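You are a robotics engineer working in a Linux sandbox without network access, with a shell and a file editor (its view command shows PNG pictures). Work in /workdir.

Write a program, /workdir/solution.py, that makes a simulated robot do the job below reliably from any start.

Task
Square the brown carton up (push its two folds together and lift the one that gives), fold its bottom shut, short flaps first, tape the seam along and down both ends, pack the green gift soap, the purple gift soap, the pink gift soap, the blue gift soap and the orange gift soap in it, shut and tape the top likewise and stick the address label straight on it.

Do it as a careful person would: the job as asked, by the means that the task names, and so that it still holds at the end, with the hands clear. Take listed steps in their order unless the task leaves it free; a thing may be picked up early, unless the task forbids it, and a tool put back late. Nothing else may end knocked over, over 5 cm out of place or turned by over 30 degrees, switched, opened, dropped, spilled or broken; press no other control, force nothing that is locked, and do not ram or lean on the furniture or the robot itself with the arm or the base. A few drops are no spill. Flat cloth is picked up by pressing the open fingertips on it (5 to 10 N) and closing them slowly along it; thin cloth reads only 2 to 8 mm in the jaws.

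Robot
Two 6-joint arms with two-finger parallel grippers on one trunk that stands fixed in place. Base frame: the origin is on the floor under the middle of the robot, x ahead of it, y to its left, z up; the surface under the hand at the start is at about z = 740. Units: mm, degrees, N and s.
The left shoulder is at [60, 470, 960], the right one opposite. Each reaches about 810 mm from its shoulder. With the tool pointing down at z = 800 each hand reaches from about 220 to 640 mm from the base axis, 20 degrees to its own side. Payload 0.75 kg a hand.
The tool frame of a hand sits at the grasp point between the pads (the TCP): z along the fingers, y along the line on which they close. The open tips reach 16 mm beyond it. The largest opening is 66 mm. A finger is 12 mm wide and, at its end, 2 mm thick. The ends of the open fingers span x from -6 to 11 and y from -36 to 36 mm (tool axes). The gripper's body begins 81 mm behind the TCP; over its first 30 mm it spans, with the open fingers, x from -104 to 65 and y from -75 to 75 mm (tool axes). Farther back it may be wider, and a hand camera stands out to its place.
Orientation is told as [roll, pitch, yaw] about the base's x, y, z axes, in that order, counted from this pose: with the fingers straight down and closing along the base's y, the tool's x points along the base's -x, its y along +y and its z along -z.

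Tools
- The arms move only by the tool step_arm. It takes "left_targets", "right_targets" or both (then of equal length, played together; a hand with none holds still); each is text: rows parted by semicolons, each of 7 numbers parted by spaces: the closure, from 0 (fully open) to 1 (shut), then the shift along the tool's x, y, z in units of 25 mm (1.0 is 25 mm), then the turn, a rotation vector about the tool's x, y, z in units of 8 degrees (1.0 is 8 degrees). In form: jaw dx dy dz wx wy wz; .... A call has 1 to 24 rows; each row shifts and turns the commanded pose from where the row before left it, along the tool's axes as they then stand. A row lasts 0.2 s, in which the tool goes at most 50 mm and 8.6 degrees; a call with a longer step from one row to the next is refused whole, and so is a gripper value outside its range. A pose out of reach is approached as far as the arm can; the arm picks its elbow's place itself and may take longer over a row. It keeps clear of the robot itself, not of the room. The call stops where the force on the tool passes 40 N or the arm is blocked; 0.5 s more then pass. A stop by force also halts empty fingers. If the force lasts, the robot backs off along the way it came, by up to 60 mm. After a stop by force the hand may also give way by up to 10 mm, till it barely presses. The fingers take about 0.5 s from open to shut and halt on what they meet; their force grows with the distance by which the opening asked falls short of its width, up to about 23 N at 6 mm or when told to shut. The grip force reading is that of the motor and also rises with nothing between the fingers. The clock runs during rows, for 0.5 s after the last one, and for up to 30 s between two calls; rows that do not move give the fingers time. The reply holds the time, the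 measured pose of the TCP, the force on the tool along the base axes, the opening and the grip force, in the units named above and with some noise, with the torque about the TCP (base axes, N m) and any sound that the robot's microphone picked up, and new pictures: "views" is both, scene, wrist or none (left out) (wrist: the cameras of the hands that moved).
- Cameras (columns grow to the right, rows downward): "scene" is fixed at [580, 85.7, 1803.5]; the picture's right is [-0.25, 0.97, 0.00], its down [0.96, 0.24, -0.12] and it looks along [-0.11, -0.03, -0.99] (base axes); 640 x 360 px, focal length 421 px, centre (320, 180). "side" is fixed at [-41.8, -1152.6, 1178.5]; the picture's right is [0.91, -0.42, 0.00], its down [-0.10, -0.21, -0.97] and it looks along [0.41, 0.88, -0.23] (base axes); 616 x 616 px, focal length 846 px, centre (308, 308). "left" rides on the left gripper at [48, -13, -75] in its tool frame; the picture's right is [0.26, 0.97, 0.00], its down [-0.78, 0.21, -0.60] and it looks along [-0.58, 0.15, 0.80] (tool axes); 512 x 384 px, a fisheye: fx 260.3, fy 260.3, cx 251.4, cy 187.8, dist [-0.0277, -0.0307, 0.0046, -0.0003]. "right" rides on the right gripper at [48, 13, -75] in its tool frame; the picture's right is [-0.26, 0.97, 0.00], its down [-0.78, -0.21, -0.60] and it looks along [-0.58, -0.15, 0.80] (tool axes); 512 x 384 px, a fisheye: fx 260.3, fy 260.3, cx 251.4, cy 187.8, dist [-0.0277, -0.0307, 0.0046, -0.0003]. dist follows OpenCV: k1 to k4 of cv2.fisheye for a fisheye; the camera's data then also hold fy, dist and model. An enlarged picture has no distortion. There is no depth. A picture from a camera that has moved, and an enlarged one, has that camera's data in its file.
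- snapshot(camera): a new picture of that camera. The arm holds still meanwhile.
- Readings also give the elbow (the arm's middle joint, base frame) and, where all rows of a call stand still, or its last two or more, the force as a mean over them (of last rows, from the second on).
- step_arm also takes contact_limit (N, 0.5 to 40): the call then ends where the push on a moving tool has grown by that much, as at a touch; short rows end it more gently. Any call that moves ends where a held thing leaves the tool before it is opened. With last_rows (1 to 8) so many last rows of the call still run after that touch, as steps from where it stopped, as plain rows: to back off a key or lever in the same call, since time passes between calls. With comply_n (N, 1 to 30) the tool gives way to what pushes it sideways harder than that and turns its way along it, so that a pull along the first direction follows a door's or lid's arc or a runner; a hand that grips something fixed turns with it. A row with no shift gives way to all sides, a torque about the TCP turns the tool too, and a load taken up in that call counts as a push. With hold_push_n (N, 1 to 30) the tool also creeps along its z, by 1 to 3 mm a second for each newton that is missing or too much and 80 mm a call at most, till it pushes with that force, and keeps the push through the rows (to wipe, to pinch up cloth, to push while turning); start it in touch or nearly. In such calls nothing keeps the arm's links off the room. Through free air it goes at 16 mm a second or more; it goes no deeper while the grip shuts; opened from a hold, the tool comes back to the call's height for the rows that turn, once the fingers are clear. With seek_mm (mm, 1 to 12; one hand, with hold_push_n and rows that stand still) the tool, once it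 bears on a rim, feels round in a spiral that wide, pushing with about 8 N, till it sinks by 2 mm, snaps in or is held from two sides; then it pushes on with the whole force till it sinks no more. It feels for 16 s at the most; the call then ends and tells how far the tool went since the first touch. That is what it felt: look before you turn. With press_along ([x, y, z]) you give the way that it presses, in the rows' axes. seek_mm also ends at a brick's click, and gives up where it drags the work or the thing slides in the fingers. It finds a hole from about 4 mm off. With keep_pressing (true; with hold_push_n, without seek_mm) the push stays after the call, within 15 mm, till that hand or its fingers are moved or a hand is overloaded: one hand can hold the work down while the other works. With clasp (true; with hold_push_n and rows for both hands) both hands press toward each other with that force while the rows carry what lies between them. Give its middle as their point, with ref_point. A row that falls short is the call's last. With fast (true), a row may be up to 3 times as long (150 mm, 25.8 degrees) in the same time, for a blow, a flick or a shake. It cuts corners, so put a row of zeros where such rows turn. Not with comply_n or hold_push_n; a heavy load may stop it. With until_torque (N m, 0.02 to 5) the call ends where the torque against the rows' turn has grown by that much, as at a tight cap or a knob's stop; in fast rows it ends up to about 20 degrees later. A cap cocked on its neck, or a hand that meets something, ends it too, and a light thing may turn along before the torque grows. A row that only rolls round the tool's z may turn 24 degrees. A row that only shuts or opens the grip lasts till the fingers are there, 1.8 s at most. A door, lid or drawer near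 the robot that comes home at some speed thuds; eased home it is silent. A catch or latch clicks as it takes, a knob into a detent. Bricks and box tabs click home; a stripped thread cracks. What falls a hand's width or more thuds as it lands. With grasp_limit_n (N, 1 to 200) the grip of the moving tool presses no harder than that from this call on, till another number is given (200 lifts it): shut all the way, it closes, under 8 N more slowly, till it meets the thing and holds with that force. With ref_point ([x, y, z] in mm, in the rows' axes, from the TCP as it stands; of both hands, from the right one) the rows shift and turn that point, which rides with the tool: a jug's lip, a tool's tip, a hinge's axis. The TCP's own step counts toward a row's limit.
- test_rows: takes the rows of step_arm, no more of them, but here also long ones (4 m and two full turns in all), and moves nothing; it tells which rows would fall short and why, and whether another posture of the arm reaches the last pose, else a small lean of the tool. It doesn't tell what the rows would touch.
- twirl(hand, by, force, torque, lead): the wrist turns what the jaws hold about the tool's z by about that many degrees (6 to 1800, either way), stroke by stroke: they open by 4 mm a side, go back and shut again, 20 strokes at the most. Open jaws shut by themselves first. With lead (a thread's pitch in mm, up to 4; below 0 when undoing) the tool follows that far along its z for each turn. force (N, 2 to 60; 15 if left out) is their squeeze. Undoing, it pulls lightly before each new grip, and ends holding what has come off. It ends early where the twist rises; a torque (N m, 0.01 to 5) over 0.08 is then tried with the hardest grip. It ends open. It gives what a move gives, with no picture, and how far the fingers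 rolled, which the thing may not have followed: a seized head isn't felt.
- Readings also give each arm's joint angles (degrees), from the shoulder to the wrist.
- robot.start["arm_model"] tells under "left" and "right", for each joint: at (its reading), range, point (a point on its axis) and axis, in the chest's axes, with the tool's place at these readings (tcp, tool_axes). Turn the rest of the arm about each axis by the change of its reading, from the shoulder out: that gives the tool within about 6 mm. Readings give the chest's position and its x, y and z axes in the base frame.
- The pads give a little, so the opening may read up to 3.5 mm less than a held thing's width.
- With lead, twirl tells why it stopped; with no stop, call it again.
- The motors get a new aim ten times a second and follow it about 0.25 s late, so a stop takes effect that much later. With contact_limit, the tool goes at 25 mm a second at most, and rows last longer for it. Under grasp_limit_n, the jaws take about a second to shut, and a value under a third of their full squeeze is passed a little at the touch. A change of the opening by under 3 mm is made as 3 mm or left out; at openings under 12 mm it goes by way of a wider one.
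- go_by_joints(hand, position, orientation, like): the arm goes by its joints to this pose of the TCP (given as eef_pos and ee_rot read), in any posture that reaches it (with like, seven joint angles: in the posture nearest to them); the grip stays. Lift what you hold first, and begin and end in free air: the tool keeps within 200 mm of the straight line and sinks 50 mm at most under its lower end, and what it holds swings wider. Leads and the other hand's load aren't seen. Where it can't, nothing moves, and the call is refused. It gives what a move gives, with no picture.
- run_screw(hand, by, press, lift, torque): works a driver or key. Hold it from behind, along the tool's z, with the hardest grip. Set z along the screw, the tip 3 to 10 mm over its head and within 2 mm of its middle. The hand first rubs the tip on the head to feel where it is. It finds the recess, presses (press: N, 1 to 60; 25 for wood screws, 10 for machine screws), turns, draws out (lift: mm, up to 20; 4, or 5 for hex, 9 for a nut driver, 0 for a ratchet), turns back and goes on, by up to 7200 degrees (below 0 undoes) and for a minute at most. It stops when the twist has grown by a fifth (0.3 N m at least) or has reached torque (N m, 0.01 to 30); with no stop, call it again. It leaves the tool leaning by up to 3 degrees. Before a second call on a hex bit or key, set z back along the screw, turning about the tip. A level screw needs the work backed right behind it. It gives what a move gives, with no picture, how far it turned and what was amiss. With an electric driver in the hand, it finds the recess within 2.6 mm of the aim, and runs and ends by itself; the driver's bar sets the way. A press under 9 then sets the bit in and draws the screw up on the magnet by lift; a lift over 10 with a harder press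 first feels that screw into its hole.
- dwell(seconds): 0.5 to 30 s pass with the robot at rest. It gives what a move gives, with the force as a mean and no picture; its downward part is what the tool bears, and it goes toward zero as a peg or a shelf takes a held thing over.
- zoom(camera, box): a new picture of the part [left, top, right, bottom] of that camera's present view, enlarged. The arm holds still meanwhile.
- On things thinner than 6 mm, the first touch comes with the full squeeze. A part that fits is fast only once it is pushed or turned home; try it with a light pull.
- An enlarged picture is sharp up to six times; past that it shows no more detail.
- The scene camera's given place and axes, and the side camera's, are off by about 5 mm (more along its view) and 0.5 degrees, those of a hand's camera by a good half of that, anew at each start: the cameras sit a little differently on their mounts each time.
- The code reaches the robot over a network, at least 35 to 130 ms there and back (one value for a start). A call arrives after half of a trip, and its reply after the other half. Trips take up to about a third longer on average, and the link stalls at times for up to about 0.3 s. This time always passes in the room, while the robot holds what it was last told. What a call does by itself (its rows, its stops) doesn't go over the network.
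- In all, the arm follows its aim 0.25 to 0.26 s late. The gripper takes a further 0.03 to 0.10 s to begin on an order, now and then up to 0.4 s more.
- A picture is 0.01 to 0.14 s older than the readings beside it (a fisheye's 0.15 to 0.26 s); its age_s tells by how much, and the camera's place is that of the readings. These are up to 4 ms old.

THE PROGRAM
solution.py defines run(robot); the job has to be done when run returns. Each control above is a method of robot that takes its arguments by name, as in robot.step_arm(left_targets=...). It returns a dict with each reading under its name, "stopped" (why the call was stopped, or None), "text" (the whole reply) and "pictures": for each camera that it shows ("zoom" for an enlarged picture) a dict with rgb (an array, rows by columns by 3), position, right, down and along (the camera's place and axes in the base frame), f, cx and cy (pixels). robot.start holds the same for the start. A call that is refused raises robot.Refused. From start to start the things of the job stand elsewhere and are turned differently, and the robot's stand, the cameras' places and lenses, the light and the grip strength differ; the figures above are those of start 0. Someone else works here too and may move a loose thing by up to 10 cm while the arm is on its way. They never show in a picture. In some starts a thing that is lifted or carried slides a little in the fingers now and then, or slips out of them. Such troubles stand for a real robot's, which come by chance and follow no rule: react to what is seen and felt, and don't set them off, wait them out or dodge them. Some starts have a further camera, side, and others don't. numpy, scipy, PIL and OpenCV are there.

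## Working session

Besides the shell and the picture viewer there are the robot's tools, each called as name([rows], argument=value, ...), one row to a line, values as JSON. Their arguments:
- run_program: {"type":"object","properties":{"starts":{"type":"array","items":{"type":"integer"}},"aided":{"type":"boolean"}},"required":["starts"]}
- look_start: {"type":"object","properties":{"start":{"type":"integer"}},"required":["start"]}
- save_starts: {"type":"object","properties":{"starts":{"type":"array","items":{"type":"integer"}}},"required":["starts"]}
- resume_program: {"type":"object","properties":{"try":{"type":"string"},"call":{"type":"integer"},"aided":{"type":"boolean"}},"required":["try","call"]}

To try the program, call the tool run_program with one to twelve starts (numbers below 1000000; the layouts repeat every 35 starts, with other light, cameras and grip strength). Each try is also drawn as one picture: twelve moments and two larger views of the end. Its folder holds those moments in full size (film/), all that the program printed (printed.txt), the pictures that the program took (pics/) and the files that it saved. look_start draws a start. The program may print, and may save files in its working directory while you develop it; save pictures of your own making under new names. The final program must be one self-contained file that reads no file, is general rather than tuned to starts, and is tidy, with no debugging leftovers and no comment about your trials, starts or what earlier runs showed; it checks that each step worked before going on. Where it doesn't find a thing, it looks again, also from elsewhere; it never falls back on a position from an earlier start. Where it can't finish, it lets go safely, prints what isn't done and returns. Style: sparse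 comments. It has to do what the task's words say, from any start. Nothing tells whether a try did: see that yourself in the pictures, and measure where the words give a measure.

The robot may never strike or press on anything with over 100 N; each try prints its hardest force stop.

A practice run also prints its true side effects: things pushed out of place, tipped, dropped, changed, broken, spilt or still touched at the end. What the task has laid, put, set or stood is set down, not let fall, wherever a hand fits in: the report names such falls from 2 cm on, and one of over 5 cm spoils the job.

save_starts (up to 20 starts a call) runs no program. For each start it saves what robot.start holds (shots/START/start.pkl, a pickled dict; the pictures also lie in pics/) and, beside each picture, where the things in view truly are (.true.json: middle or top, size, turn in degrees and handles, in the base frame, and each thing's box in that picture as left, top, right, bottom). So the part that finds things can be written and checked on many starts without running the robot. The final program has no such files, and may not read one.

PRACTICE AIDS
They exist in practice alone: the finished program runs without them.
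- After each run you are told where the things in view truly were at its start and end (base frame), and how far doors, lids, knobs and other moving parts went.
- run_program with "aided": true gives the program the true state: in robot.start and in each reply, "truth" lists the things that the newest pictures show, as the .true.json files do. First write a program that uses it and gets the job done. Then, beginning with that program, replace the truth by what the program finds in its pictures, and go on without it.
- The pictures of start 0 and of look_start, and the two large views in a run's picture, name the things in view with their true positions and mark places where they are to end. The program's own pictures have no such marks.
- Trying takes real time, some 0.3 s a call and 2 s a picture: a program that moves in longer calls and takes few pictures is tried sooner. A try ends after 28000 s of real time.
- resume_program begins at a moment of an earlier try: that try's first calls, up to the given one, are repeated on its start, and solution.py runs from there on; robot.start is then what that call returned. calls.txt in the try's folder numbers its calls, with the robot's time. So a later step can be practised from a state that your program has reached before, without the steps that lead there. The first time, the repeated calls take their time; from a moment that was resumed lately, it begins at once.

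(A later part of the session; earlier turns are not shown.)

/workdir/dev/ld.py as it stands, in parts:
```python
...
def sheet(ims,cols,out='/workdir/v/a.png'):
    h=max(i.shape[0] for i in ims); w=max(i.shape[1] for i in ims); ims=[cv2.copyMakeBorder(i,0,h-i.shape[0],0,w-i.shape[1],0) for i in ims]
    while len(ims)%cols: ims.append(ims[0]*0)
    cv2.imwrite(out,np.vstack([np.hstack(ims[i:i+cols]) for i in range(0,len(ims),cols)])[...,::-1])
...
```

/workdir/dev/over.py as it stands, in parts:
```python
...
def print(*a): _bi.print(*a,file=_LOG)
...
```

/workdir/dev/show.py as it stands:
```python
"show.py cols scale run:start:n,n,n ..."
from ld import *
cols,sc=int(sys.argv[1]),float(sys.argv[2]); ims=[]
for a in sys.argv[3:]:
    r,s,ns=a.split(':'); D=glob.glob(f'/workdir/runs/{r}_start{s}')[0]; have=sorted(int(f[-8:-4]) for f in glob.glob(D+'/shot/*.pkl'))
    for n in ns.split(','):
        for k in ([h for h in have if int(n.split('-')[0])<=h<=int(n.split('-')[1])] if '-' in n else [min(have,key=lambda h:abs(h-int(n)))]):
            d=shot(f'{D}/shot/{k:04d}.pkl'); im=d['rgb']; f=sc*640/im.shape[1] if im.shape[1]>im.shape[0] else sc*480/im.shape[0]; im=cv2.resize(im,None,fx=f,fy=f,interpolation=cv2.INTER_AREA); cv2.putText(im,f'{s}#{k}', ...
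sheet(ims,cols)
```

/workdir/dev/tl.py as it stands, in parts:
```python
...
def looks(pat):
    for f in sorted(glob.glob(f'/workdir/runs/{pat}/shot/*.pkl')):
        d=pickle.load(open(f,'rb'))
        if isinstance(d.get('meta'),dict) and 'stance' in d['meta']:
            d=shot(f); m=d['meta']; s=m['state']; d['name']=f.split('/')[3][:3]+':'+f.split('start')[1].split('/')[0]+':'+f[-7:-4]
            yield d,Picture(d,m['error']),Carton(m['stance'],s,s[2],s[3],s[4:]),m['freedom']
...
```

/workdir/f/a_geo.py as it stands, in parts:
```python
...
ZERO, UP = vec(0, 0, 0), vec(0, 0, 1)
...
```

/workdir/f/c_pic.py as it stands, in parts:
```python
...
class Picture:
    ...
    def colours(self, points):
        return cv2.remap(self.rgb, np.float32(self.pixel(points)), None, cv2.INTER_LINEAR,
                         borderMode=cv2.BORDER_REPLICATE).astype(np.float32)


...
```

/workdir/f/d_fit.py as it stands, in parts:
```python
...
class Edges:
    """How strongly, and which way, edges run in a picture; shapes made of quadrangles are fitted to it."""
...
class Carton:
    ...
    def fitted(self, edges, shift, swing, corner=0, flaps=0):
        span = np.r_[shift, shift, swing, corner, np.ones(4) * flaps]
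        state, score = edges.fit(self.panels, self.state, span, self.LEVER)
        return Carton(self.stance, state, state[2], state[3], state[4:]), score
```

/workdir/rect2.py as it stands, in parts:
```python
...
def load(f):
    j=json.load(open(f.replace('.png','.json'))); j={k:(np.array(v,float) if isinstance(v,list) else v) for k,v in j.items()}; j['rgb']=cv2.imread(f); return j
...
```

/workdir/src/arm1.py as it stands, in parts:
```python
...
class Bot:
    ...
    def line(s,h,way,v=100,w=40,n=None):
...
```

run_program(starts=[42,59,64,61,55,75], aided=true)

```text
start 42: the program ran to its end; ended at 3077 s after 1600 calls; force stops 0; side effects: none; picture: runs/111_start42/film.png
truly, at the start (base frame, mm): brown carton middle [411.0, 112.0, 742.0], turned -91.0 degrees; green gift soap middle [371.0, 313.0, 764.0], turned -2.0 degrees; brown carton inside top [371.0, 113.0, 818.0], turned -91.0 degrees; purple gift soap middle [481.0, 304.0, 764.0], turned -9.0 degrees; pink gift soap middle [378.0, 398.0, 764.0], turned -7.0 degrees; blue gift soap middle [488.0, 388.0, 764.0], turned 0.0 degrees; orange gift soap middle [441.0, 478.0, 764.0], turned -3.0 degrees; address label middle [374.0, -345.0, 824.0], turned -90.0 degrees; brown carton back bottom flap middle [324.0, -36.0, 751.0], turned to 0.0 degrees (shut 90.0, open 0.0); brown carton front bottom flap middle [327.0, 114.0, 742.0], turned to 0.0 degrees (shut 90.0, open 0.0); brown carton right bottom flap middle [327.0, -72.0, 744.0], turned to -0.0 degrees (shut 90.0, open 0.0); brown carton left bottom flap middle [332.0, 149.0, 748.0], turned to 0.0 degrees (shut 90.0, open 0.0); brown carton back wall middle [408.0, -38.0, 751.0], turned to 178.0 degrees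 (shut 90.0, open 0.0); soap board middle [433.0, 393.0, 744.0], turned -5.0 degrees; brown carton left wall middle [412.0, 147.0, 748.0], turned to 2.0 degrees (shut 90.0, open 0.0); brown carton back top flap middle [492.0, -40.0, 751.0], turned to 0.0 degrees (shut 90.0, open 0.0)
truly, at the end (base frame, mm): brown carton middle [353.0, -85.0, 787.0], turned 145.0 degrees; green gift soap middle [439.0, -76.0, 762.0], turned -126.0 degrees; brown carton inside top [397.0, -22.0, 748.0], turned 145.0 degrees; purple gift soap middle [328.0, -2.0, 762.0], turned -124.0 degrees; pink gift soap middle [386.0, -37.0, 759.0], turned -125.0 degrees; blue gift soap middle [431.0, -68.0, 792.0], turned -116.0 degrees; orange gift soap middle [340.0, -8.0, 792.0], turned -127.0 degrees; address label middle [375.0, -346.0, 824.0], turned -90.0 degrees
truly, parts that move: brown carton back bottom flap turns from 90 (shut) to 0 (open) degrees: 0 at the start, -2 to 90.6 on the way, 90 at the end; brown carton front bottom flap turns from 90 (shut) to 0 (open) degrees: 0 at the start, -7.8 to 90.5 on the way, 90 at the end; brown carton right bottom flap turns from 90 (shut) to 0 (open) degrees: -0 at the start, -0 to 155.3 on the way, 89.7 at the end; brown carton left bottom flap turns from 90 (shut) to 0 (open) degrees: 0 at the start, 0 to 146.9 on the way, 89.7 at the end; brown carton back wall turns from 90 (shut) to 0 (open) degrees: 178 at the start, 45 to 178 on the way, 89.3 at the end; brown carton left wall turns from 90 (shut) to 0 (open) degrees: 2 at the start, 2 to 135 on the way, 90.7 at the end; brown carton back top flap turns from 90 (shut) to 0 (open) degrees: 0 at the start, -59.7 to 90.3 on the way, 89.8 at the end; brown carton left top flap turns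 from 90 (shut) to 0 (open) degrees: 0 at the start, 0 to 105.6 on the way, 89.7 at the end

start 59: the program ran to its end; ended at 1092 s after 561 calls; force stops 1, the hardest at 51 N; side effects: tape gun is still touched; picture: runs/111_start59/film.png
truly, at the start (base frame, mm): brown carton middle [362.0, 90.0, 742.0], turned -76.0 degrees; green gift soap middle [381.0, 406.0, 764.0], turned -88.0 degrees; brown carton inside top [324.0, 80.0, 818.0], turned -76.0 degrees; purple gift soap middle [379.0, 296.0, 764.0], turned -95.0 degrees; pink gift soap middle [466.0, 404.0, 764.0], turned -93.0 degrees; blue gift soap middle [464.0, 294.0, 764.0], turned -86.0 degrees; orange gift soap middle [550.0, 348.0, 764.0], turned -89.0 degrees; address label middle [318.0, -402.0, 824.0], turned -93.0 degrees; brown carton front bottom flap middle [281.0, 69.0, 742.0], turned to 0.0 degrees (shut 90.0, open 0.0); brown carton left bottom flap middle [276.0, 105.0, 748.0], turned to 0.0 degrees (shut 90.0, open 0.0); brown carton back bottom flap middle [317.0, -76.0, 751.0], turned to 0.0 degrees (shut 90.0, open 0.0); brown carton left wall middle [354.0, 124.0, 748.0], turned to 2.0 degrees (shut 90.0, open 0.0); brown carton back wall middle [398.0, -56.0, 751.0], turned to 178.0 degrees (shut 90.0, open 0.0); brown carton front top flap middle [444.0, 110.0, 742.0], turned to 0.0 degrees (shut 90.0, open 0.0); brown carton left top flap middle [431.0, 143.0, 748.0], turned to 0.0 degrees (shut 90.0, open 0.0); brown carton back top flap middle [479.0, -36.0, 751.0], turned to 0.0 degrees (shut 90.0, open 0.0)
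truly, at the end (base frame, mm): brown carton middle [318.0, -116.0, 861.0], turned -37.0 degrees; green gift soap middle [381.0, 406.0, 764.0], turned -88.0 degrees; brown carton inside top [365.0, -55.0, 901.0], turned -37.0 degrees; purple gift soap middle [379.0, 296.0, 764.0], turned -95.0 degrees; pink gift soap middle [466.0, 404.0, 764.0], turned -93.0 degrees; blue gift soap middle [464.0, 294.0, 764.0], turned -86.0 degrees; orange gift soap middle [550.0, 348.0, 764.0], turned -89.0 degrees; address label middle [319.0, -402.0, 824.0], turned -93.0 degrees; label feeder middle [345.0, -403.0, 786.0], turned -93.0 degrees
truly, parts that move: brown carton front bottom flap turns from 90 (shut) to 0 (open) degrees: 0 at the start, -5.2 to 90.3 on the way, 90.1 at the end; brown carton left bottom flap turns from 90 (shut) to 0 (open) degrees: 0 at the start, 0 to 155.5 on the way, 93.3 at the end; brown carton back bottom flap turns from 90 (shut) to 0 (open) degrees: 0 at the start, -1.6 to 90.4 on the way, 90.3 at the end; brown carton left wall turns from 90 (shut) to 0 (open) degrees: 2 at the start, 2 to 135 on the way, 89.3 at the end; brown carton back wall turns from 90 (shut) to 0 (open) degrees: 178 at the start, 45 to 178 on the way, 90.7 at the end; brown carton front top flap turns from 90 (shut) to 0 (open) degrees: 0 at the start, 0 to 3.7 on the way, 1.3 at the end; brown carton left top flap turns from 90 (shut) to 0 (open) degrees: 0 at the start, 0 to 0 on the way, 0 at the end; brown carton back top flap turns from 90 (shut) to 0 (open) degrees: 0 at the start, -1 to 1.5 on the way, 0.7 at the end

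start 64: the program ran to its end; ended at 250 s after 128 calls; force stops 0; side effects: parcel left bottom is still touched; picture: runs/111_start64/film.png
truly, at the start (base frame, mm): brown carton middle [423.0, -14.0, 742.0], turned -90.0 degrees; green gift soap middle [287.0, 333.0, 764.0], turned -88.0 degrees; brown carton inside top [384.0, -14.0, 818.0], turned -90.0 degrees; purple gift soap middle [285.0, 223.0, 764.0], turned -95.0 degrees; pink gift soap middle [372.0, 331.0, 764.0], turned -93.0 degrees; blue gift soap middle [370.0, 221.0, 764.0], turned -86.0 degrees; orange gift soap middle [456.0, 275.0, 764.0], turned -89.0 degrees; address label middle [318.0, -480.0, 824.0], turned -91.0 degrees; brown carton front bottom flap middle [339.0, -14.0, 742.0], turned to 0.0 degrees (shut 90.0, open 0.0); brown carton left bottom flap middle [343.0, 21.0, 748.0], turned to 0.0 degrees (shut 90.0, open 0.0); brown carton back bottom flap middle [340.0, -164.0, 751.0], turned to 0.0 degrees (shut 90.0, open 0.0); brown carton left wall middle [423.0, 21.0, 748.0], turned to 2.0 degrees (shut 90.0, open 0.0); brown carton back wall middle [424.0, -164.0, 751.0], turned to 178.0 degrees (shut 90.0, open 0.0); brown carton left top flap middle [503.0, 21.0, 748.0], turned to 0.0 degrees (shut 90.0, open 0.0); brown carton front top flap middle [507.0, -14.0, 742.0], turned to 0.0 degrees (shut 90.0, open 0.0); brown carton back top flap middle [507.0, -164.0, 751.0], turned to 0.0 degrees (shut 90.0, open 0.0)
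truly, at the end (base frame, mm): brown carton middle [430.0, 19.0, 742.0], turned -83.0 degrees; green gift soap middle [287.0, 333.0, 764.0], turned -88.0 degrees; brown carton inside top [391.0, 14.0, 819.0], turned -83.0 degrees; purple gift soap middle [285.0, 223.0, 764.0], turned -95.0 degrees; pink gift soap middle [372.0, 331.0, 764.0], turned -93.0 degrees; blue gift soap middle [370.0, 221.0, 764.0], turned -86.0 degrees; orange gift soap middle [456.0, 275.0, 764.0], turned -89.0 degrees; address label middle [318.0, -480.0, 824.0], turned -91.0 degrees; brown carton front bottom flap middle [347.0, 8.0, 742.0], turned to -0.0 degrees (shut 90.0, open 0.0); brown carton left bottom flap middle [347.0, 44.0, 748.0], turned to 0.4 degrees (shut 90.0, open 0.0); brown carton left wall middle [426.0, 54.0, 748.0], turned to 2.0 degrees (shut 90.0, open 0.0); brown carton back bottom flap middle [365.0, -140.0, 751.0], turned to 0.0 degrees (shut 90.0, open 0.0); brown carton right bottom flap middle [374.0, -175.0, 744.0], turned to 0.0 degrees (shut 90.0, open 0.0); brown carton back wall middle [449.0, -130.0, 751.0], turned to 178.0 degrees (shut 90.0, open 0.0); brown carton front top flap middle [514.0, 29.0, 742.0], turned to 0.0 degrees (shut 90.0, open 0.0); brown carton left top flap middle [505.0, 63.0, 748.0], turned to 0.0 degrees (shut 90.0, open 0.0)
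truly, parts that move: brown carton front bottom flap turns from 90 (shut) to 0 (open) degrees: 0 at the start, 0 to 0 on the way, -0 at the end; brown carton left bottom flap turns from 90 (shut) to 0 (open) degrees: 0 at the start, 0 to 0.5 on the way, 0.4 at the end; brown carton back bottom flap turns from 90 (shut) to 0 (open) degrees: 0 at the start, 0 to 0 on the way, 0 at the end; brown carton left wall turns from 90 (shut) to 0 (open) degrees: 2 at the start, 2 to 2 on the way, 2 at the end; brown carton back wall turns from 90 (shut) to 0 (open) degrees: 178 at the start, 178 to 178 on the way, 178 at the end; brown carton left top flap turns from 90 (shut) to 0 (open) degrees: 0 at the start, 0 to 0 on the way, 0 at the end; brown carton front top flap turns from 90 (shut) to 0 (open) degrees: 0 at the start, 0 to 0 on the way, 0 at the end; brown carton back top flap turns from 90 (shut) to 0 (open) degrees: 0 at the start, 0 to 0 on the way, -0 at the end

start 61: the program ran to its end; ended at 1871 s after 996 calls; force stops 0; side effects: parcel label is still touched; picture: runs/111_start61/film.png
truly, at the start (base frame, mm): brown carton middle [401.0, 159.0, 742.0], turned -66.0 degrees; green gift soap middle [507.0, 360.0, 764.0], turned 73.0 degrees; brown carton inside top [364.0, 143.0, 818.0], turned -66.0 degrees; purple gift soap middle [545.0, 463.0, 764.0], turned 66.0 degrees; pink gift soap middle [427.0, 389.0, 764.0], turned 68.0 degrees; blue gift soap middle [465.0, 493.0, 764.0], turned 75.0 degrees; orange gift soap middle [366.0, 470.0, 764.0], turned 72.0 degrees; address label middle [365.0, -337.0, 824.0], turned -89.0 degrees; brown carton back bottom flap middle [385.0, -12.0, 751.0], turned to 0.0 degrees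 (shut 90.0, open 0.0); brown carton right bottom flap middle [403.0, -42.0, 744.0], turned to -0.0 degrees (shut 90.0, open 0.0); brown carton back wall middle [461.0, 22.0, 751.0], turned to 178.0 degrees (shut 90.0, open 0.0); brown carton right wall middle [476.0, -10.0, 744.0], turned to 2.0 degrees (shut 90.0, open 0.0); brown carton front bottom flap middle [324.0, 125.0, 742.0], turned to 0.0 degrees (shut 90.0, open 0.0); brown carton left bottom flap middle [313.0, 159.0, 748.0], turned to 0.0 degrees (shut 90.0, open 0.0); brown carton back top flap middle [538.0, 56.0, 751.0], turned to 0.0 degrees (shut 90.0, open 0.0); brown carton left wall middle [386.0, 191.0, 748.0], turned to 2.0 degrees (shut 90.0, open 0.0)
truly, at the end (base frame, mm): brown carton middle [357.0, -61.0, 787.0], turned 151.0 degrees; green gift soap middle [436.0, -44.0, 762.0], turned 64.0 degrees; brown carton inside top [394.0, 7.0, 748.0], turned 151.0 degrees; purple gift soap middle [322.0, 17.0, 762.0], turned 66.0 degrees; pink gift soap middle [380.0, -13.0, 758.0], turned 61.0 degrees; blue gift soap middle [424.0, -42.0, 792.0], turned 58.0 degrees; orange gift soap middle [332.0, 11.0, 792.0], turned 61.0 degrees; address label middle [169.0, -658.0, 1032.0], turned -51.0 degrees
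truly, parts that move: brown carton back bottom flap turns from 90 (shut) to 0 (open) degrees: 0 at the start, -2.6 to 90.4 on the way, 90 at the end; brown carton right bottom flap turns from 90 (shut) to 0 (open) degrees: -0 at the start, -0.1 to 153.6 on the way, 89.7 at the end; brown carton back wall turns from 90 (shut) to 0 (open) degrees: 178 at the start, 45 to 178 on the way, 91.9 at the end; brown carton right wall turns from 90 (shut) to 0 (open) degrees: 2 at the start, 2 to 135 on the way, 88.1 at the end; brown carton front bottom flap turns from 90 (shut) to 0 (open) degrees: 0 at the start, -4.7 to 90.4 on the way, 90 at the end; brown carton left bottom flap turns from 90 (shut) to 0 (open) degrees: 0 at the start, 0 to 152.6 on the way, 89.7 at the end; brown carton back top flap turns from 90 (shut) to 0 (open) degrees: 0 at the start, -58.8 to 90.3 on the way, 90.3 at the end; brown carton left wall turns from 90 (shut) to 0 (open) degrees: 2 at the start, 2 to 135 on the way, 88.1 at the end

start 55: the program ran to its end; ended at 1559 s after 826 calls; force stops 0; side effects: parcel label on the floor; picture: runs/111_start55/film.png
truly, at the start (base frame, mm): brown carton middle [478.0, 73.0, 742.0], turned -85.0 degrees; green gift soap middle [615.0, 306.0, 764.0], turned 100.0 degrees; brown carton inside top [438.0, 70.0, 818.0], turned -85.0 degrees; purple gift soap middle [602.0, 415.0, 764.0], turned 93.0 degrees; pink gift soap middle [531.0, 296.0, 764.0], turned 95.0 degrees; blue gift soap middle [518.0, 405.0, 764.0], turned 102.0 degrees; orange gift soap middle [440.0, 340.0, 764.0], turned 99.0 degrees; address label middle [371.0, -438.0, 824.0], turned -89.0 degrees; brown carton back bottom flap middle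 [408.0, -83.0, 751.0], turned to 0.0 degrees (shut 90.0, open 0.0); brown carton front bottom flap middle [394.0, 66.0, 742.0], turned to 0.0 degrees (shut 90.0, open 0.0); brown carton left bottom flap middle [395.0, 101.0, 748.0], turned to 0.0 degrees (shut 90.0, open 0.0); brown carton back wall middle [491.0, -76.0, 751.0], turned to 178.0 degrees (shut 90.0, open 0.0); brown carton left wall middle [474.0, 108.0, 748.0], turned to 2.0 degrees (shut 90.0, open 0.0); brown carton back top flap middle [575.0, -68.0, 751.0], turned to 0.0 degrees (shut 90.0, open 0.0); brown carton front top flap middle [561.0, 81.0, 742.0], turned to 0.0 degrees (shut 90.0, open 0.0); brown carton left top flap middle [554.0, 116.0, 748.0], turned to 0.0 degrees (shut 90.0, open 0.0)
truly, at the end (base frame, mm): brown carton middle [336.0, -161.0, 787.0], turned 137.0 degrees; green gift soap middle [418.0, -165.0, 762.0], turned 45.0 degrees; brown carton inside top [388.0, -105.0, 748.0], turned 137.0 degrees; purple gift soap middle [322.0, -75.0, 762.0], turned 49.0 degrees; pink gift soap middle [371.0, -117.0, 758.0], turned 48.0 degrees; blue gift soap middle [413.0, -154.0, 792.0], turned 45.0 degrees; orange gift soap middle [331.0, -81.0, 792.0], turned 47.0 degrees; address label middle [224.0, -610.0, 1.0], turned 85.0 degrees; label feeder middle [398.0, -437.0, 786.0], turned -89.0 degrees
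truly, parts that move: brown carton back bottom flap turns from 90 (shut) to 0 (open) degrees: 0 at the start, -1.7 to 90.4 on the way, 90 at the end; brown carton front bottom flap turns from 90 (shut) to 0 (open) degrees: 0 at the start, -4.8 to 90.3 on the way, 90 at the end; brown carton left bottom flap turns from 90 (shut) to 0 (open) degrees: 0 at the start, 0 to 150.4 on the way, 89.7 at the end; brown carton back wall turns from 90 (shut) to 0 (open) degrees: 178 at the start, 45 to 178 on the way, 91.9 at the end; brown carton left wall turns from 90 (shut) to 0 (open) degrees: 2 at the start, 2 to 135 on the way, 88.1 at the end; brown carton back top flap turns from 90 (shut) to 0 (open) degrees: 0 at the start, -59.6 to 90.3 on the way, 90.2 at the end; brown carton front top flap turns from 90 (shut) to 0 (open) degrees: 0 at the start, -55.1 to 90.3 on the way, 89.2 at the end; brown carton left top flap turns from 90 (shut) to 0 (open) degrees: 0 at the start, 0 to 105.7 on the way, 89.9 at the end

start 75: the program ran to its end; ended at 1412 s after 762 calls; force stops 0; side effects: none; picture: runs/111_start75/film.png
truly, at the start (base frame, mm): brown carton middle [496.0, 59.0, 742.0], turned -104.0 degrees; green gift soap middle [394.0, 383.0, 764.0], turned -72.0 degrees; brown carton inside top [457.0, 68.0, 818.0], turned -104.0 degrees; purple gift soap middle [423.0, 277.0, 764.0], turned -79.0 degrees; pink gift soap middle [475.0, 405.0, 764.0], turned -77.0 degrees; blue gift soap middle [504.0, 299.0, 764.0], turned -70.0 degrees; orange gift soap middle [572.0, 374.0, 764.0], turned -73.0 degrees; address label middle [421.0, -417.0, 824.0], turned -90.0 degrees; brown carton back bottom flap middle [377.0, -66.0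, 751.0], turned to 0.0 degrees (shut 90.0, open 0.0); brown carton right bottom flap middle [372.0, -101.0, 744.0], turned to -0.0 degrees (shut 90.0, open 0.0); brown carton front bottom flap middle [414.0, 79.0, 742.0], turned to 0.0 degrees (shut 90.0, open 0.0); brown carton back wall middle [459.0, -87.0, 751.0], turned to 178.0 degrees (shut 90.0, open 0.0); brown carton left bottom flap middle [427.0, 112.0, 748.0], turned to 0.0 degrees (shut 90.0, open 0.0); brown carton left wall middle [504.0, 93.0, 748.0], turned to 2.0 degrees (shut 90.0, open 0.0); brown carton back top flap middle [540.0, -107.0, 751.0], turned to 0.0 degrees (shut 90.0, open 0.0); soap board middle [490.0, 352.0, 744.0], turned -75.0 degrees
truly, at the end (base frame, mm): brown carton middle [366.0, -106.0, 861.0], turned -40.0 degrees; green gift soap middle [394.0, 383.0, 764.0], turned -72.0 degrees; brown carton inside top [416.0, -48.0, 901.0], turned -40.0 degrees; purple gift soap middle [423.0, 277.0, 764.0], turned -79.0 degrees; pink gift soap middle [475.0, 405.0, 764.0], turned -77.0 degrees; blue gift soap middle [504.0, 299.0, 764.0], turned -70.0 degrees; orange gift soap middle [572.0, 374.0, 764.0], turned -73.0 degrees; address label middle [422.0, -417.0, 824.0], turned -90.0 degrees
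truly, parts that move: brown carton back bottom flap turns from 90 (shut) to 0 (open) degrees: 0 at the start, -1.7 to 90.3 on the way, 90.3 at the end; brown carton right bottom flap turns from 90 (shut) to 0 (open) degrees: -0 at the start, -0 to 149.2 on the way, 90 at the end; brown carton front bottom flap turns from 90 (shut) to 0 (open) degrees: 0 at the start, -5 to 90.3 on the way, 90.3 at the end; brown carton back wall turns from 90 (shut) to 0 (open) degrees: 178 at the start, 45 to 178 on the way, 92.5 at the end; brown carton left bottom flap turns from 90 (shut) to 0 (open) degrees: 0 at the start, 0 to 151.4 on the way, 90.2 at the end; brown carton left wall turns from 90 (shut) to 0 (open) degrees: 2 at the start, 2 to 135 on the way, 87.5 at the end; brown carton back top flap turns from 90 (shut) to 0 (open) degrees: 0 at the start, 0 to 2 on the way, 1.7 at the end; brown carton front top flap turns from 90 (shut) to 0 (open) degrees: 0 at the start, 0 to 5.5 on the way, 1.1 at the end
```

```bash
cd /workdir && cat > dev/tr.sh <<'E'
#!/bin/bash
# tr.sh run : troubles and endings
for d in /workdir/runs/$1_start*; do echo "--- ${d##*_}"; grep -E "TROUBLE|FAILED|DONE|STOP|taped|unbroken|label|Error" $d/log.txt | grep -v "== " | cut -c1-${2:-190} | sed 's/np.float64//g; s/array//g' | awk '{k=$2 $3 $4 $5 $6; if(c[k]++<2)print}'; done
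E
chmod +x dev/tr.sh; dev/tr.sh 111
```

```text
--- start42
#43 label (([-9., 79.]), (0.2))
#246 unbroken False
#259 taped 0.00
#312 unbroken False
#325 taped 0.00
#325 TROUBLE the seam is not taped ['tape:1213'] l[ 320.  595. 1170.] gap0.0 r[ 203. -717. 1150.] gap36.0
#399 taped 0.03
#467 taped 0.02
#467 TROUBLE the seam is not taped ['tape:1213'] l[ 319.  596. 1170.] gap0.0 r[ 206. -715. 1151.] gap35.9
#541 taped 0.03
#688 taped 1.00
#757 taped 1.00
#1158 taped 0.02
#1598 FAILED Trouble('the seam is not taped') ['attempt:961', 'told:1719', 'tape:1213']
--- start55
#43 label (([-18., -12.]), (1.5))
#264 unbroken False
#276 taped 1.00
#332 unbroken False
#344 taped 1.00
#681 taped 0.74
#750 label (([-0., -0.]), (1.3))
#769 label (([ 22., -30.]), (-5.0))
#785 label None
#786 label None
#791 TROUBLE the label was not found ['stick_label:1534', 'press_label:1572', 'find_label:1016', 'find:618'] l[ 295.  701. 1220.] gap0.0 r[ 207. -643. 1094.] gap65.8
#801 TROUBLE the label was not found ['stick_label:1532', 'take_label:1538', 'find_label:1016', 'find:618'] l[ 295.  701. 1220.] gap0.0 r[ 199. -631. 1086.] gap65.8
#824 FAILED Trouble('the label was not found') ['attempt:961', 'told:1719', 'stick_label:1532', 'take_label:1538', 'find_label:1016']
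--- start59
#43 label (([-74.,  22.]), (-2.9))
#256 unbroken False
#267 taped 1.00
#325 unbroken False
#337 taped 1.00
#337 TROUBLE the seam is not taped ['tape:1213'] l[ 318.  596. 1162.] gap0.0 r[ 207. -721. 1155.] gap36.0
#479 TROUBLE the seam is not taped ['tape:1213'] l[ 318.  598. 1164.] gap0.0 r[ 208. -719. 1157.] gap36.0
#541 STOP stopped in row 5 (right hand): the force on the tool passed its limit at 51 N (the readings are from after the stop); the commande
#541 TROUBLE stopped in row 5 (right hand): the force on the tool passed its limit at 51 N (the readings are from after the stop); the commanded pose is now the me ['tape:1207', 'g:1695', 'p
#556 TROUBLE the tape gun was not found ['tape:1201', 'find_gun:1020', 'find:618'] l[ 319.  599. 1167.] gap0.0 r[ 224. -665. 1114.] gap65.8
#559 FAILED Trouble('the tape gun was not found') ['attempt:961', 'told:1719', 'tape:1201', 'find_gun:1020', 'find:618']
--- start61
#43 label (([-24.,  86.]), (1.2))
#159 TROUBLE a short flap stands up ['fold_short_flaps:1169'] l[ 155.  691. 1108.] gap0.0 r[ 256. -645. 1124.] gap0.0
#272 unbroken False
#285 taped 0.65
#342 unbroken False
#355 taped 0.65
#355 TROUBLE the seam is not taped ['tape:1213'] l[ 321.  588. 1166.] gap0.0 r[ 208. -719. 1151.] gap36.0
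#430 taped 0.83
#499 taped 0.83
#726 STOP stopped in row 2 (left hand): the arm was blocked; the commanded pose is now the measured one
#726 TROUBLE stopped in row 2 (left hand): the arm was blocked; the commanded pose is now the measured one ['fold_top:1498', 'follow:1688', 'follow:511', 'move:486'] l[389.  89. 887.] gap0.0
#869 taped 0.47
#939 taped 0.74
#940 label (([ 0., -0.]), (1.2))
#957 label None
#957 TROUBLE the label is not in the jaws ['stick_label:1533', 'lay_label:1558'] l[457.  72. 934.] gap0.0 r[320. -16. 886.] gap0.2
#965 label None
#971 TROUBLE the label was not found ['stick_label:1532', 'take_label:1538', 'find_label:1016', 'find:618'] l[ 301.  676. 1194.] gap0.0 r[ 199. -639. 1095.] gap65.9
#981 TROUBLE the label was not found ['stick_label:1532', 'take_label:1538', 'find_label:1016', 'find:618'] l[ 301.  676. 1194.] gap0.0 r[ 202. -638. 1093.] gap65.9
#994 FAILED Trouble('the label was not found') ['attempt:961', 'told:1719', 'stick_label:1532', 'take_label:1538', 'find_label:1016']
--- start64
#42 label (([-66., -55.]), (-1.0))
#77 TROUBLE the finger missed the ledge ['square:1048', 'g:1695', 'pin:1093'] l[325. -11. 765.] gap0.0 r[ 256. -704. 1163.] gap0.0
#98 TROUBLE the finger missed the ledge ['square:1048', 'g:1695', 'pin:1093'] l[330. -14. 751.] gap0.0 r[ 256. -704. 1163.] gap0.0
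#126 FAILED Trouble('the finger missed the ledge') ['attempt:961', 'told:1719', 'square:1048', 'g:1695', 'pin:1093']
--- start75
#43 label (([22.,  5.]), (0.0))
#245 unbroken False
#257 taped 1.00
#317 unbroken False
#329 taped 1.00
#329 TROUBLE the seam is not taped ['tape:1213'] l[ 310.  563. 1149.] gap0.0 r[ 225. -712. 1155.] gap36.1
#471 TROUBLE the seam is not taped ['tape:1213'] l[ 307.  561. 1146.] gap0.0 r[ 225. -715. 1152.] gap36.2
#760 FAILED Trouble('the seam is not taped') ['attempt:961', 'told:1719', 'tape:1213']
```

```bash
cd /workdir && for s in 42 75; do echo "-- $s"; awk '/== 5/{p=1} p{print} /taped/{if(p)exit}' runs/111_start$s/log.txt | cut -c1-170 | sed 's/NOTE heard://; s/\. / /g; s/\.\]/]/g'; done; cat dev/t_tail.py
```

```text
-- 42
#187 == 5 tape the bottom t358 real519
#197 followed 5 l at [91 -1 10] lag [ 1  1 -5] push [-0  1 -7]
#198 end hold_shut lz916
#203 glance (array([0., 6]), 0)
#213 gap 23.0 lag [-2.2  2  -1.8]
#216 gap 21.8 lag [1.4 1.8 1.3]
#217 end take_gun lz916 rz882
#220 gun goal [-138    2  -38] read [-138    2  -42] true [-138   -6  -39] tilt -53 lean 21 swing -6
#223  rip, rip
#225 gun goal [-100    2   26] read [-100    2   26] true [-91 -25  28] tilt -27 lean -2 swing -14
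#226  snap
#228 gun goal [35  2 14] read [32  0 14] true [ 43 -31  16] tilt -2 lean -3 swing 2
#236 gun goal [134   2  14] read [136   1  11] true [135 -25   6] tilt 39 lean 1 swing 17
#239 gun goal [125   2 -56] read [112   3 -56] true [129 -27 -80] tilt 49 lean 17 swing -6
#241 gun goal [125   2 -56] read [114   6 -49] true [135 -30 -71] tilt 37 lean 14 swing -7
#243 gun goal [150   2 -56] read [152   4 -57] true [165 -40 -78] tilt 37 lean 11 swing -7
#245 gun goal [150   2  74] read [153   3  72] true [166 -41  52] tilt 37 lean 11 swing -7
#246 unbroken False
#253 gap 22.1 lag [ 2.4 -4.7 -0.9]
#256 end put_gun
#258 look on its [374   9  57  88  90  90  90  90] moved [0 3 1] true-est [ 2.7 -5.2 -1 ] -0 w? b[94 90 90 90] t[? ? 1 ?]
#259 taped 0.00
-- 75
#185 == 5 tape the bottom t345 real483
#197 followed 6 l at [92 -2  9] lag [ 0  2 -4] push [ -4  -0 -11]
#198 end hold_shut lz916
#202 glance (array([ 4., -0]), 1)
#212 gap 23.1 lag [-1  -1.5 -0.5]
#215 gap 21.7 lag [ 0.3 -1.3  2.7]
#216 end take_gun lz916 rz880
#219 gun goal [-138    2  -38] read [-140   -0  -44] true [-139   -2  -40] tilt -51 lean 11 swing -7
#222  rip, rip
#224 gun goal [-100    2   26] read [-99   4  24] true [-98  -2  25] tilt -26 lean 3 swing -7
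#225  rip, rip, rip
#226  rip
#227 gun goal [35  2 14] read [34  0 12] true [43 -4 14] tilt -1 lean 2 swing 0
#234  rip, rip
#235 gun goal [134   2  14] read [137   1  10] true [146  -7   8] tilt 39 lean 2 swing 12
#238 gun goal [125   2 -56] read [118   4 -54] true [129  -4 -62] tilt 53 lean 11 swing 4
#239  snap
#240 gun goal [125   2 -56] read [118   6 -50] true [130  -2 -56] tilt 40 lean 11 swing 3
#242 gun goal [150   2 -56] read [151   1 -57] true [163  -7 -62] tilt 39 lean 10 swing 3
#244 gun goal [150   2  74] read [152   4  71] true [165  -2  66] tilt 37 lean 12 swing 5
#245 unbroken False
#251 gap 22.2 lag [-0.8 -4.1 -4.3]
#254 end put_gun
#256 look on its [405 -70  48  89  85  85  52  52] moved [2 6 0] true-est [ 9.7 -0.5 -1 ] -2 w? b[90 90 90 90] t[? ? 0 ?]
#257 taped 1.00
from tl import *
ims=[]
for d,p,e,fr in looks(sys.argv[1]):
    if not('tape' in d['tag'] or 'label' in d['tag']) : continue
    if 'tape' in d['tag'] and d['name'][-3:] in '194 214 195 200 549'.split(): continue
    c,s=e.fitted(Edges(p,e.middle),20,10)
    t=np.arange(-190,190,.7); n=np.arange(-90,90,.7)
    P=c.top+np.clip(t,-112,112)[None,:,None]*c.u+n[:,None,None]*c.n-UP*np.maximum(np.abs(t)-112,0)[None,:,None]
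    im=(255*(p.colours(P)/255)**.6).astype(np.uint8); cv2.putText(im,d['name'],(4,16),0,.55,(255,255,0),2)
    for k in (-152,-112,112,152): cv2.line(im,(int((k+190)/.7),0),(int((k+190)/.7),25),(0,255,255),1)
    ims.append(im)
for a in sys.argv[2:]:
    r,s,n,x,y=a.split(':'); im=shot(f'/workdir/runs/{r}_start{s}/shot/{int(n):04d}.pkl')['rgb']; h=im.shape[0]; x,y=int(float(x)*h),int(float(y)*h); ims.append((255*(cv2.resize(im[y-64:y+64,x-135:x+135],None,fx=2,fy=2)/255)**.6).astype(np.uint8))
sheet(ims,3)
```

```bash
cd /workdir/dev && cat > t_tail.py <<'E'
"t_tail.py run:start:n,n ... unrolled tape from the close-ups"
from tl import *
ims=[]
for a in sys.argv[1:]:
  r,s,ns=a.split(':'); want=[int(n) for n in ns.split(',')]
  for d,p,e,fr in looks(f'{r}_start{s}'):
    n=int(d['name'][-3:])
    if not any(w%1000-n in (0,1) for w in want): continue
    c,_=e.fitted(Edges(p,e.middle),20,10)
    t=np.arange(-190,190,.85); n=np.arange(-70,70,.85)
    P=c.top+np.clip(t,-112,112)[None,:,None]*c.u+n[:,None,None]*c.n-UP*np.maximum(np.abs(t)-112,0)[None,:,None]
    im=(255*(p.colours(P)/255)**.6).astype(np.uint8); cv2.putText(im,d['name'],(4,16),0,.55,(255,255,0),2)
    for k in (-152,-112,112,152): cv2.line(im,(int((k+190)/.85),0),(int((k+190)/.85),25),(0,255,255),1)
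    ims.append(im)
sheet(ims,3)
E
python3 t_tail.py 111:75:257,329 111:59:267,337 111:55:276,344,681 111:61:285,430,869,939 111:42:688; cd ..; for s in 55 59 61; do echo "-- $s"; awk '/== 5/{p=1} p{print} /taped/{if(p)exit}' runs/111_start$s/log.txt | grep -E "gun goal|heard" | grep -v "goal \[150" | cut -c1-170 | sed 's/NOTE heard://; s/\. / /g; s/\.\]/]/g; s/read \[[^]]*\]//; s/gun goal//; s/  */ /g'; done
```

```text
-- 55
#239 [-138 2 -38] true [-140 6 -36] tilt -51 lean 8 swing -7
#242 rip, rip
#244 [-100 2 26] true [-97 9 28] tilt -27 lean 2 swing -7
#245 rip, rip
#246 rip
#247 [35 2 14] true [45 3 15] tilt -1 lean 2 swing -1
#253 rip, rip
#254 [134 2 14] true [145 5 11] tilt 41 lean 3 swing 8
#257 [125 2 -56] true [130 6 -60] tilt 54 lean 8 swing 6
#258 snap
#259 [125 2 -56] true [131 7 -56] tilt 40 lean 8 swing 4
-- 59
#232 [-138 2 -38] true [-138 9 -34] tilt -52 lean 9 swing -9
#235 rip
#237 [-100 2 26] true [-103 12 23] tilt -26 lean 3 swing -8
#238 rip, rip, rip, rip
#239 rip
#240 [35 2 14] true [45 4 14] tilt -2 lean 3 swing 3
#245 rip, rip
#246 [134 2 14] true [143 6 5] tilt 40 lean 3 swing 9
#249 [125 2 -56] true [130 9 -71] tilt 49 lean 8 swing 8
#251 [125 2 -56] true [137 12 -60] tilt 36 lean 9 swing 6
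#256 snap
-- 61
#248 [-138 2 -38] true [-142 2 -36] tilt -53 lean 23 swing -7
#253 [-100 2 26] true [-99 4 28] tilt -25 lean 6 swing -18
#254 rip, snap, rip
#255 rip
#256 [35 2 14] true [43 3 16] tilt -2 lean 6 swing -4
#261 rip, rip
#262 [134 2 14] true [146 -4 8] tilt 35 lean 7 swing 24
#265 [125 2 -56] true [130 1 -64] tilt 53 lean 23 swing 5
#267 [125 2 -56] true [136 2 -53] tilt 40 lean 23 swing 4
#272 snap
```

View /workdir/v/a.png

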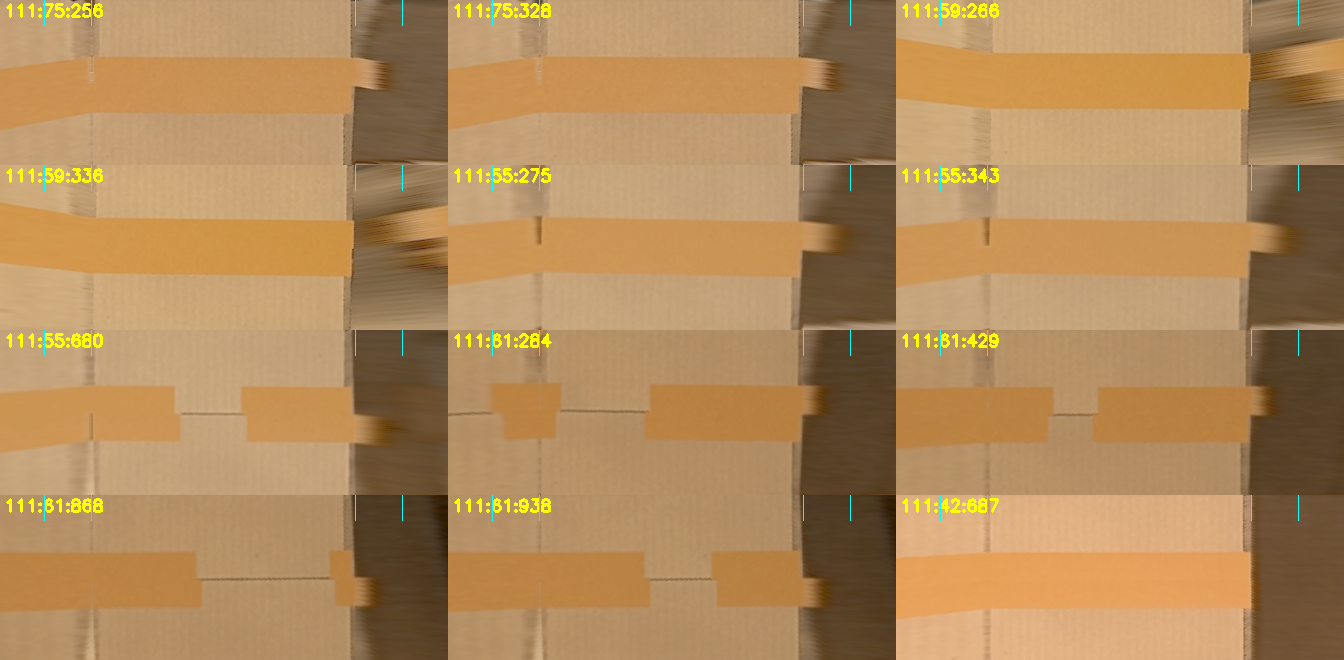

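```bash
cd /workdir/dev && cat > /tmp/l.py <<'E'
import sys; sys.path.insert(0,'/workdir/dev')
from ld import *
for s,a,b in ((75,217,260),(55,236,280),(59,230,270),(61,246,286),(42,660,690)):
    o=[]
    for f in sorted(glob.glob(f'/workdir/runs/111_start{s}/shot/*.pkl')):
        n=int(f[-8:-4])
        if a<=n<=b: o.append(f"{n}{pickle.load(open(f,'rb'))['camera'][:2]}")
    print(s,*o)
E
python3 /tmp/l.py; sed -n 1,40p ld.py
```

```text
75 219si 224si 227si 235si 238si 240si 242si 244si 256sc 257sc 258sc
55 239si 244si 247si 254si 257si 259si 261si 263si 275sc 276sc 277sc
59 232si 237si 240si 246si 249si 251si 253si 255si 266sc 267sc 268sc
61 248si 253si 256si 262si 265si 267si 269si 271si 284sc 285sc 286sc
42 665si 668si 670si 672si 674si 687sc 688sc 689sc
import sys,glob,pickle,numpy as np,cv2
def code(*names):
    G={}
    exec(compile(''.join(open('/workdir/f/'+n).read() for n in names),'sol','exec'),G); return G
def shot(f):
    d=pickle.load(open(f,'rb')); d['rgb']=cv2.imdecode(d['png'],1)[...,::-1].copy(); d['file']=f; return d
def sheet(ims,cols,out='/workdir/v/a.png'):
    h=max(i.shape[0] for i in ims); w=max(i.shape[1] for i in ims); ims=[cv2.copyMakeBorder(i,0,h-i.shape[0],0,w-i.shape[1],0) for i in ims]
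    while len(ims)%cols: ims.append(ims[0]*0)
    cv2.imwrite(out,np.vstack([np.hstack(ims[i:i+cols]) for i in range(0,len(ims),cols)])[...,::-1])
np.set_printoptions(precision=1,suppress=True,linewidth=170)
def old(run,n):
    import json
    f=f'/workdir/runs/{run}_start20/pics/{n:03d}_zoom'; d=json.load(open(f+'.json')); d['rgb']=cv2.imread(f+'.png')[...,::-1].copy(); return d
def draw(G,pic,quads,im=None,col=(0,255,255),txt=None):
    im=pic.rgb.copy() if im is None else im; E=G['Edges'].__new__(G['Edges']); E.picture=pic
    a,b,t=E.visible(quads); c=quads.reshape(-1,3)
    for p in pic.pixel(c[a]+(c[b]-c[a])*t): cv2.circle(im,(int(round(p[0])),int(round(p[1]))),1,col,-1)
    if txt: cv2.putText(im,txt,(102,16),0,.55,(255,255,0),2)
    return im
def overviews():
    import json
    O={}
    for s in (30,5,13,22):
        f=f'/workdir/runs/104_start{s}/pics/'; n=sorted(glob.glob(f+'*scene.png'))[1][:-4]; d=json.load(open(n+'.json')); d['rgb']=cv2.imread(n+'.png')[...,::-1].copy(); O[s]=d
    for r in sorted(glob.glob('/workdir/runs/1*_start*')):
        for f in sorted(glob.glob(r+'/shot/000*.pkl')):
            d=shot(f)
            if d['camera']=='scene' and d['f']<500: O[int(r.split('start')[1])]=d; break
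    return O
import os; os.path.exists('/workdir/v/a.png') and os.remove('/workdir/v/a.png')
```

```bash
cd /workdir && python3 dev/show.py 4 .68 111:75:224,238,244 111:55:244,257,263 111:59:237,249,255 111:61:253,265,271
```

```text
(no output)
```

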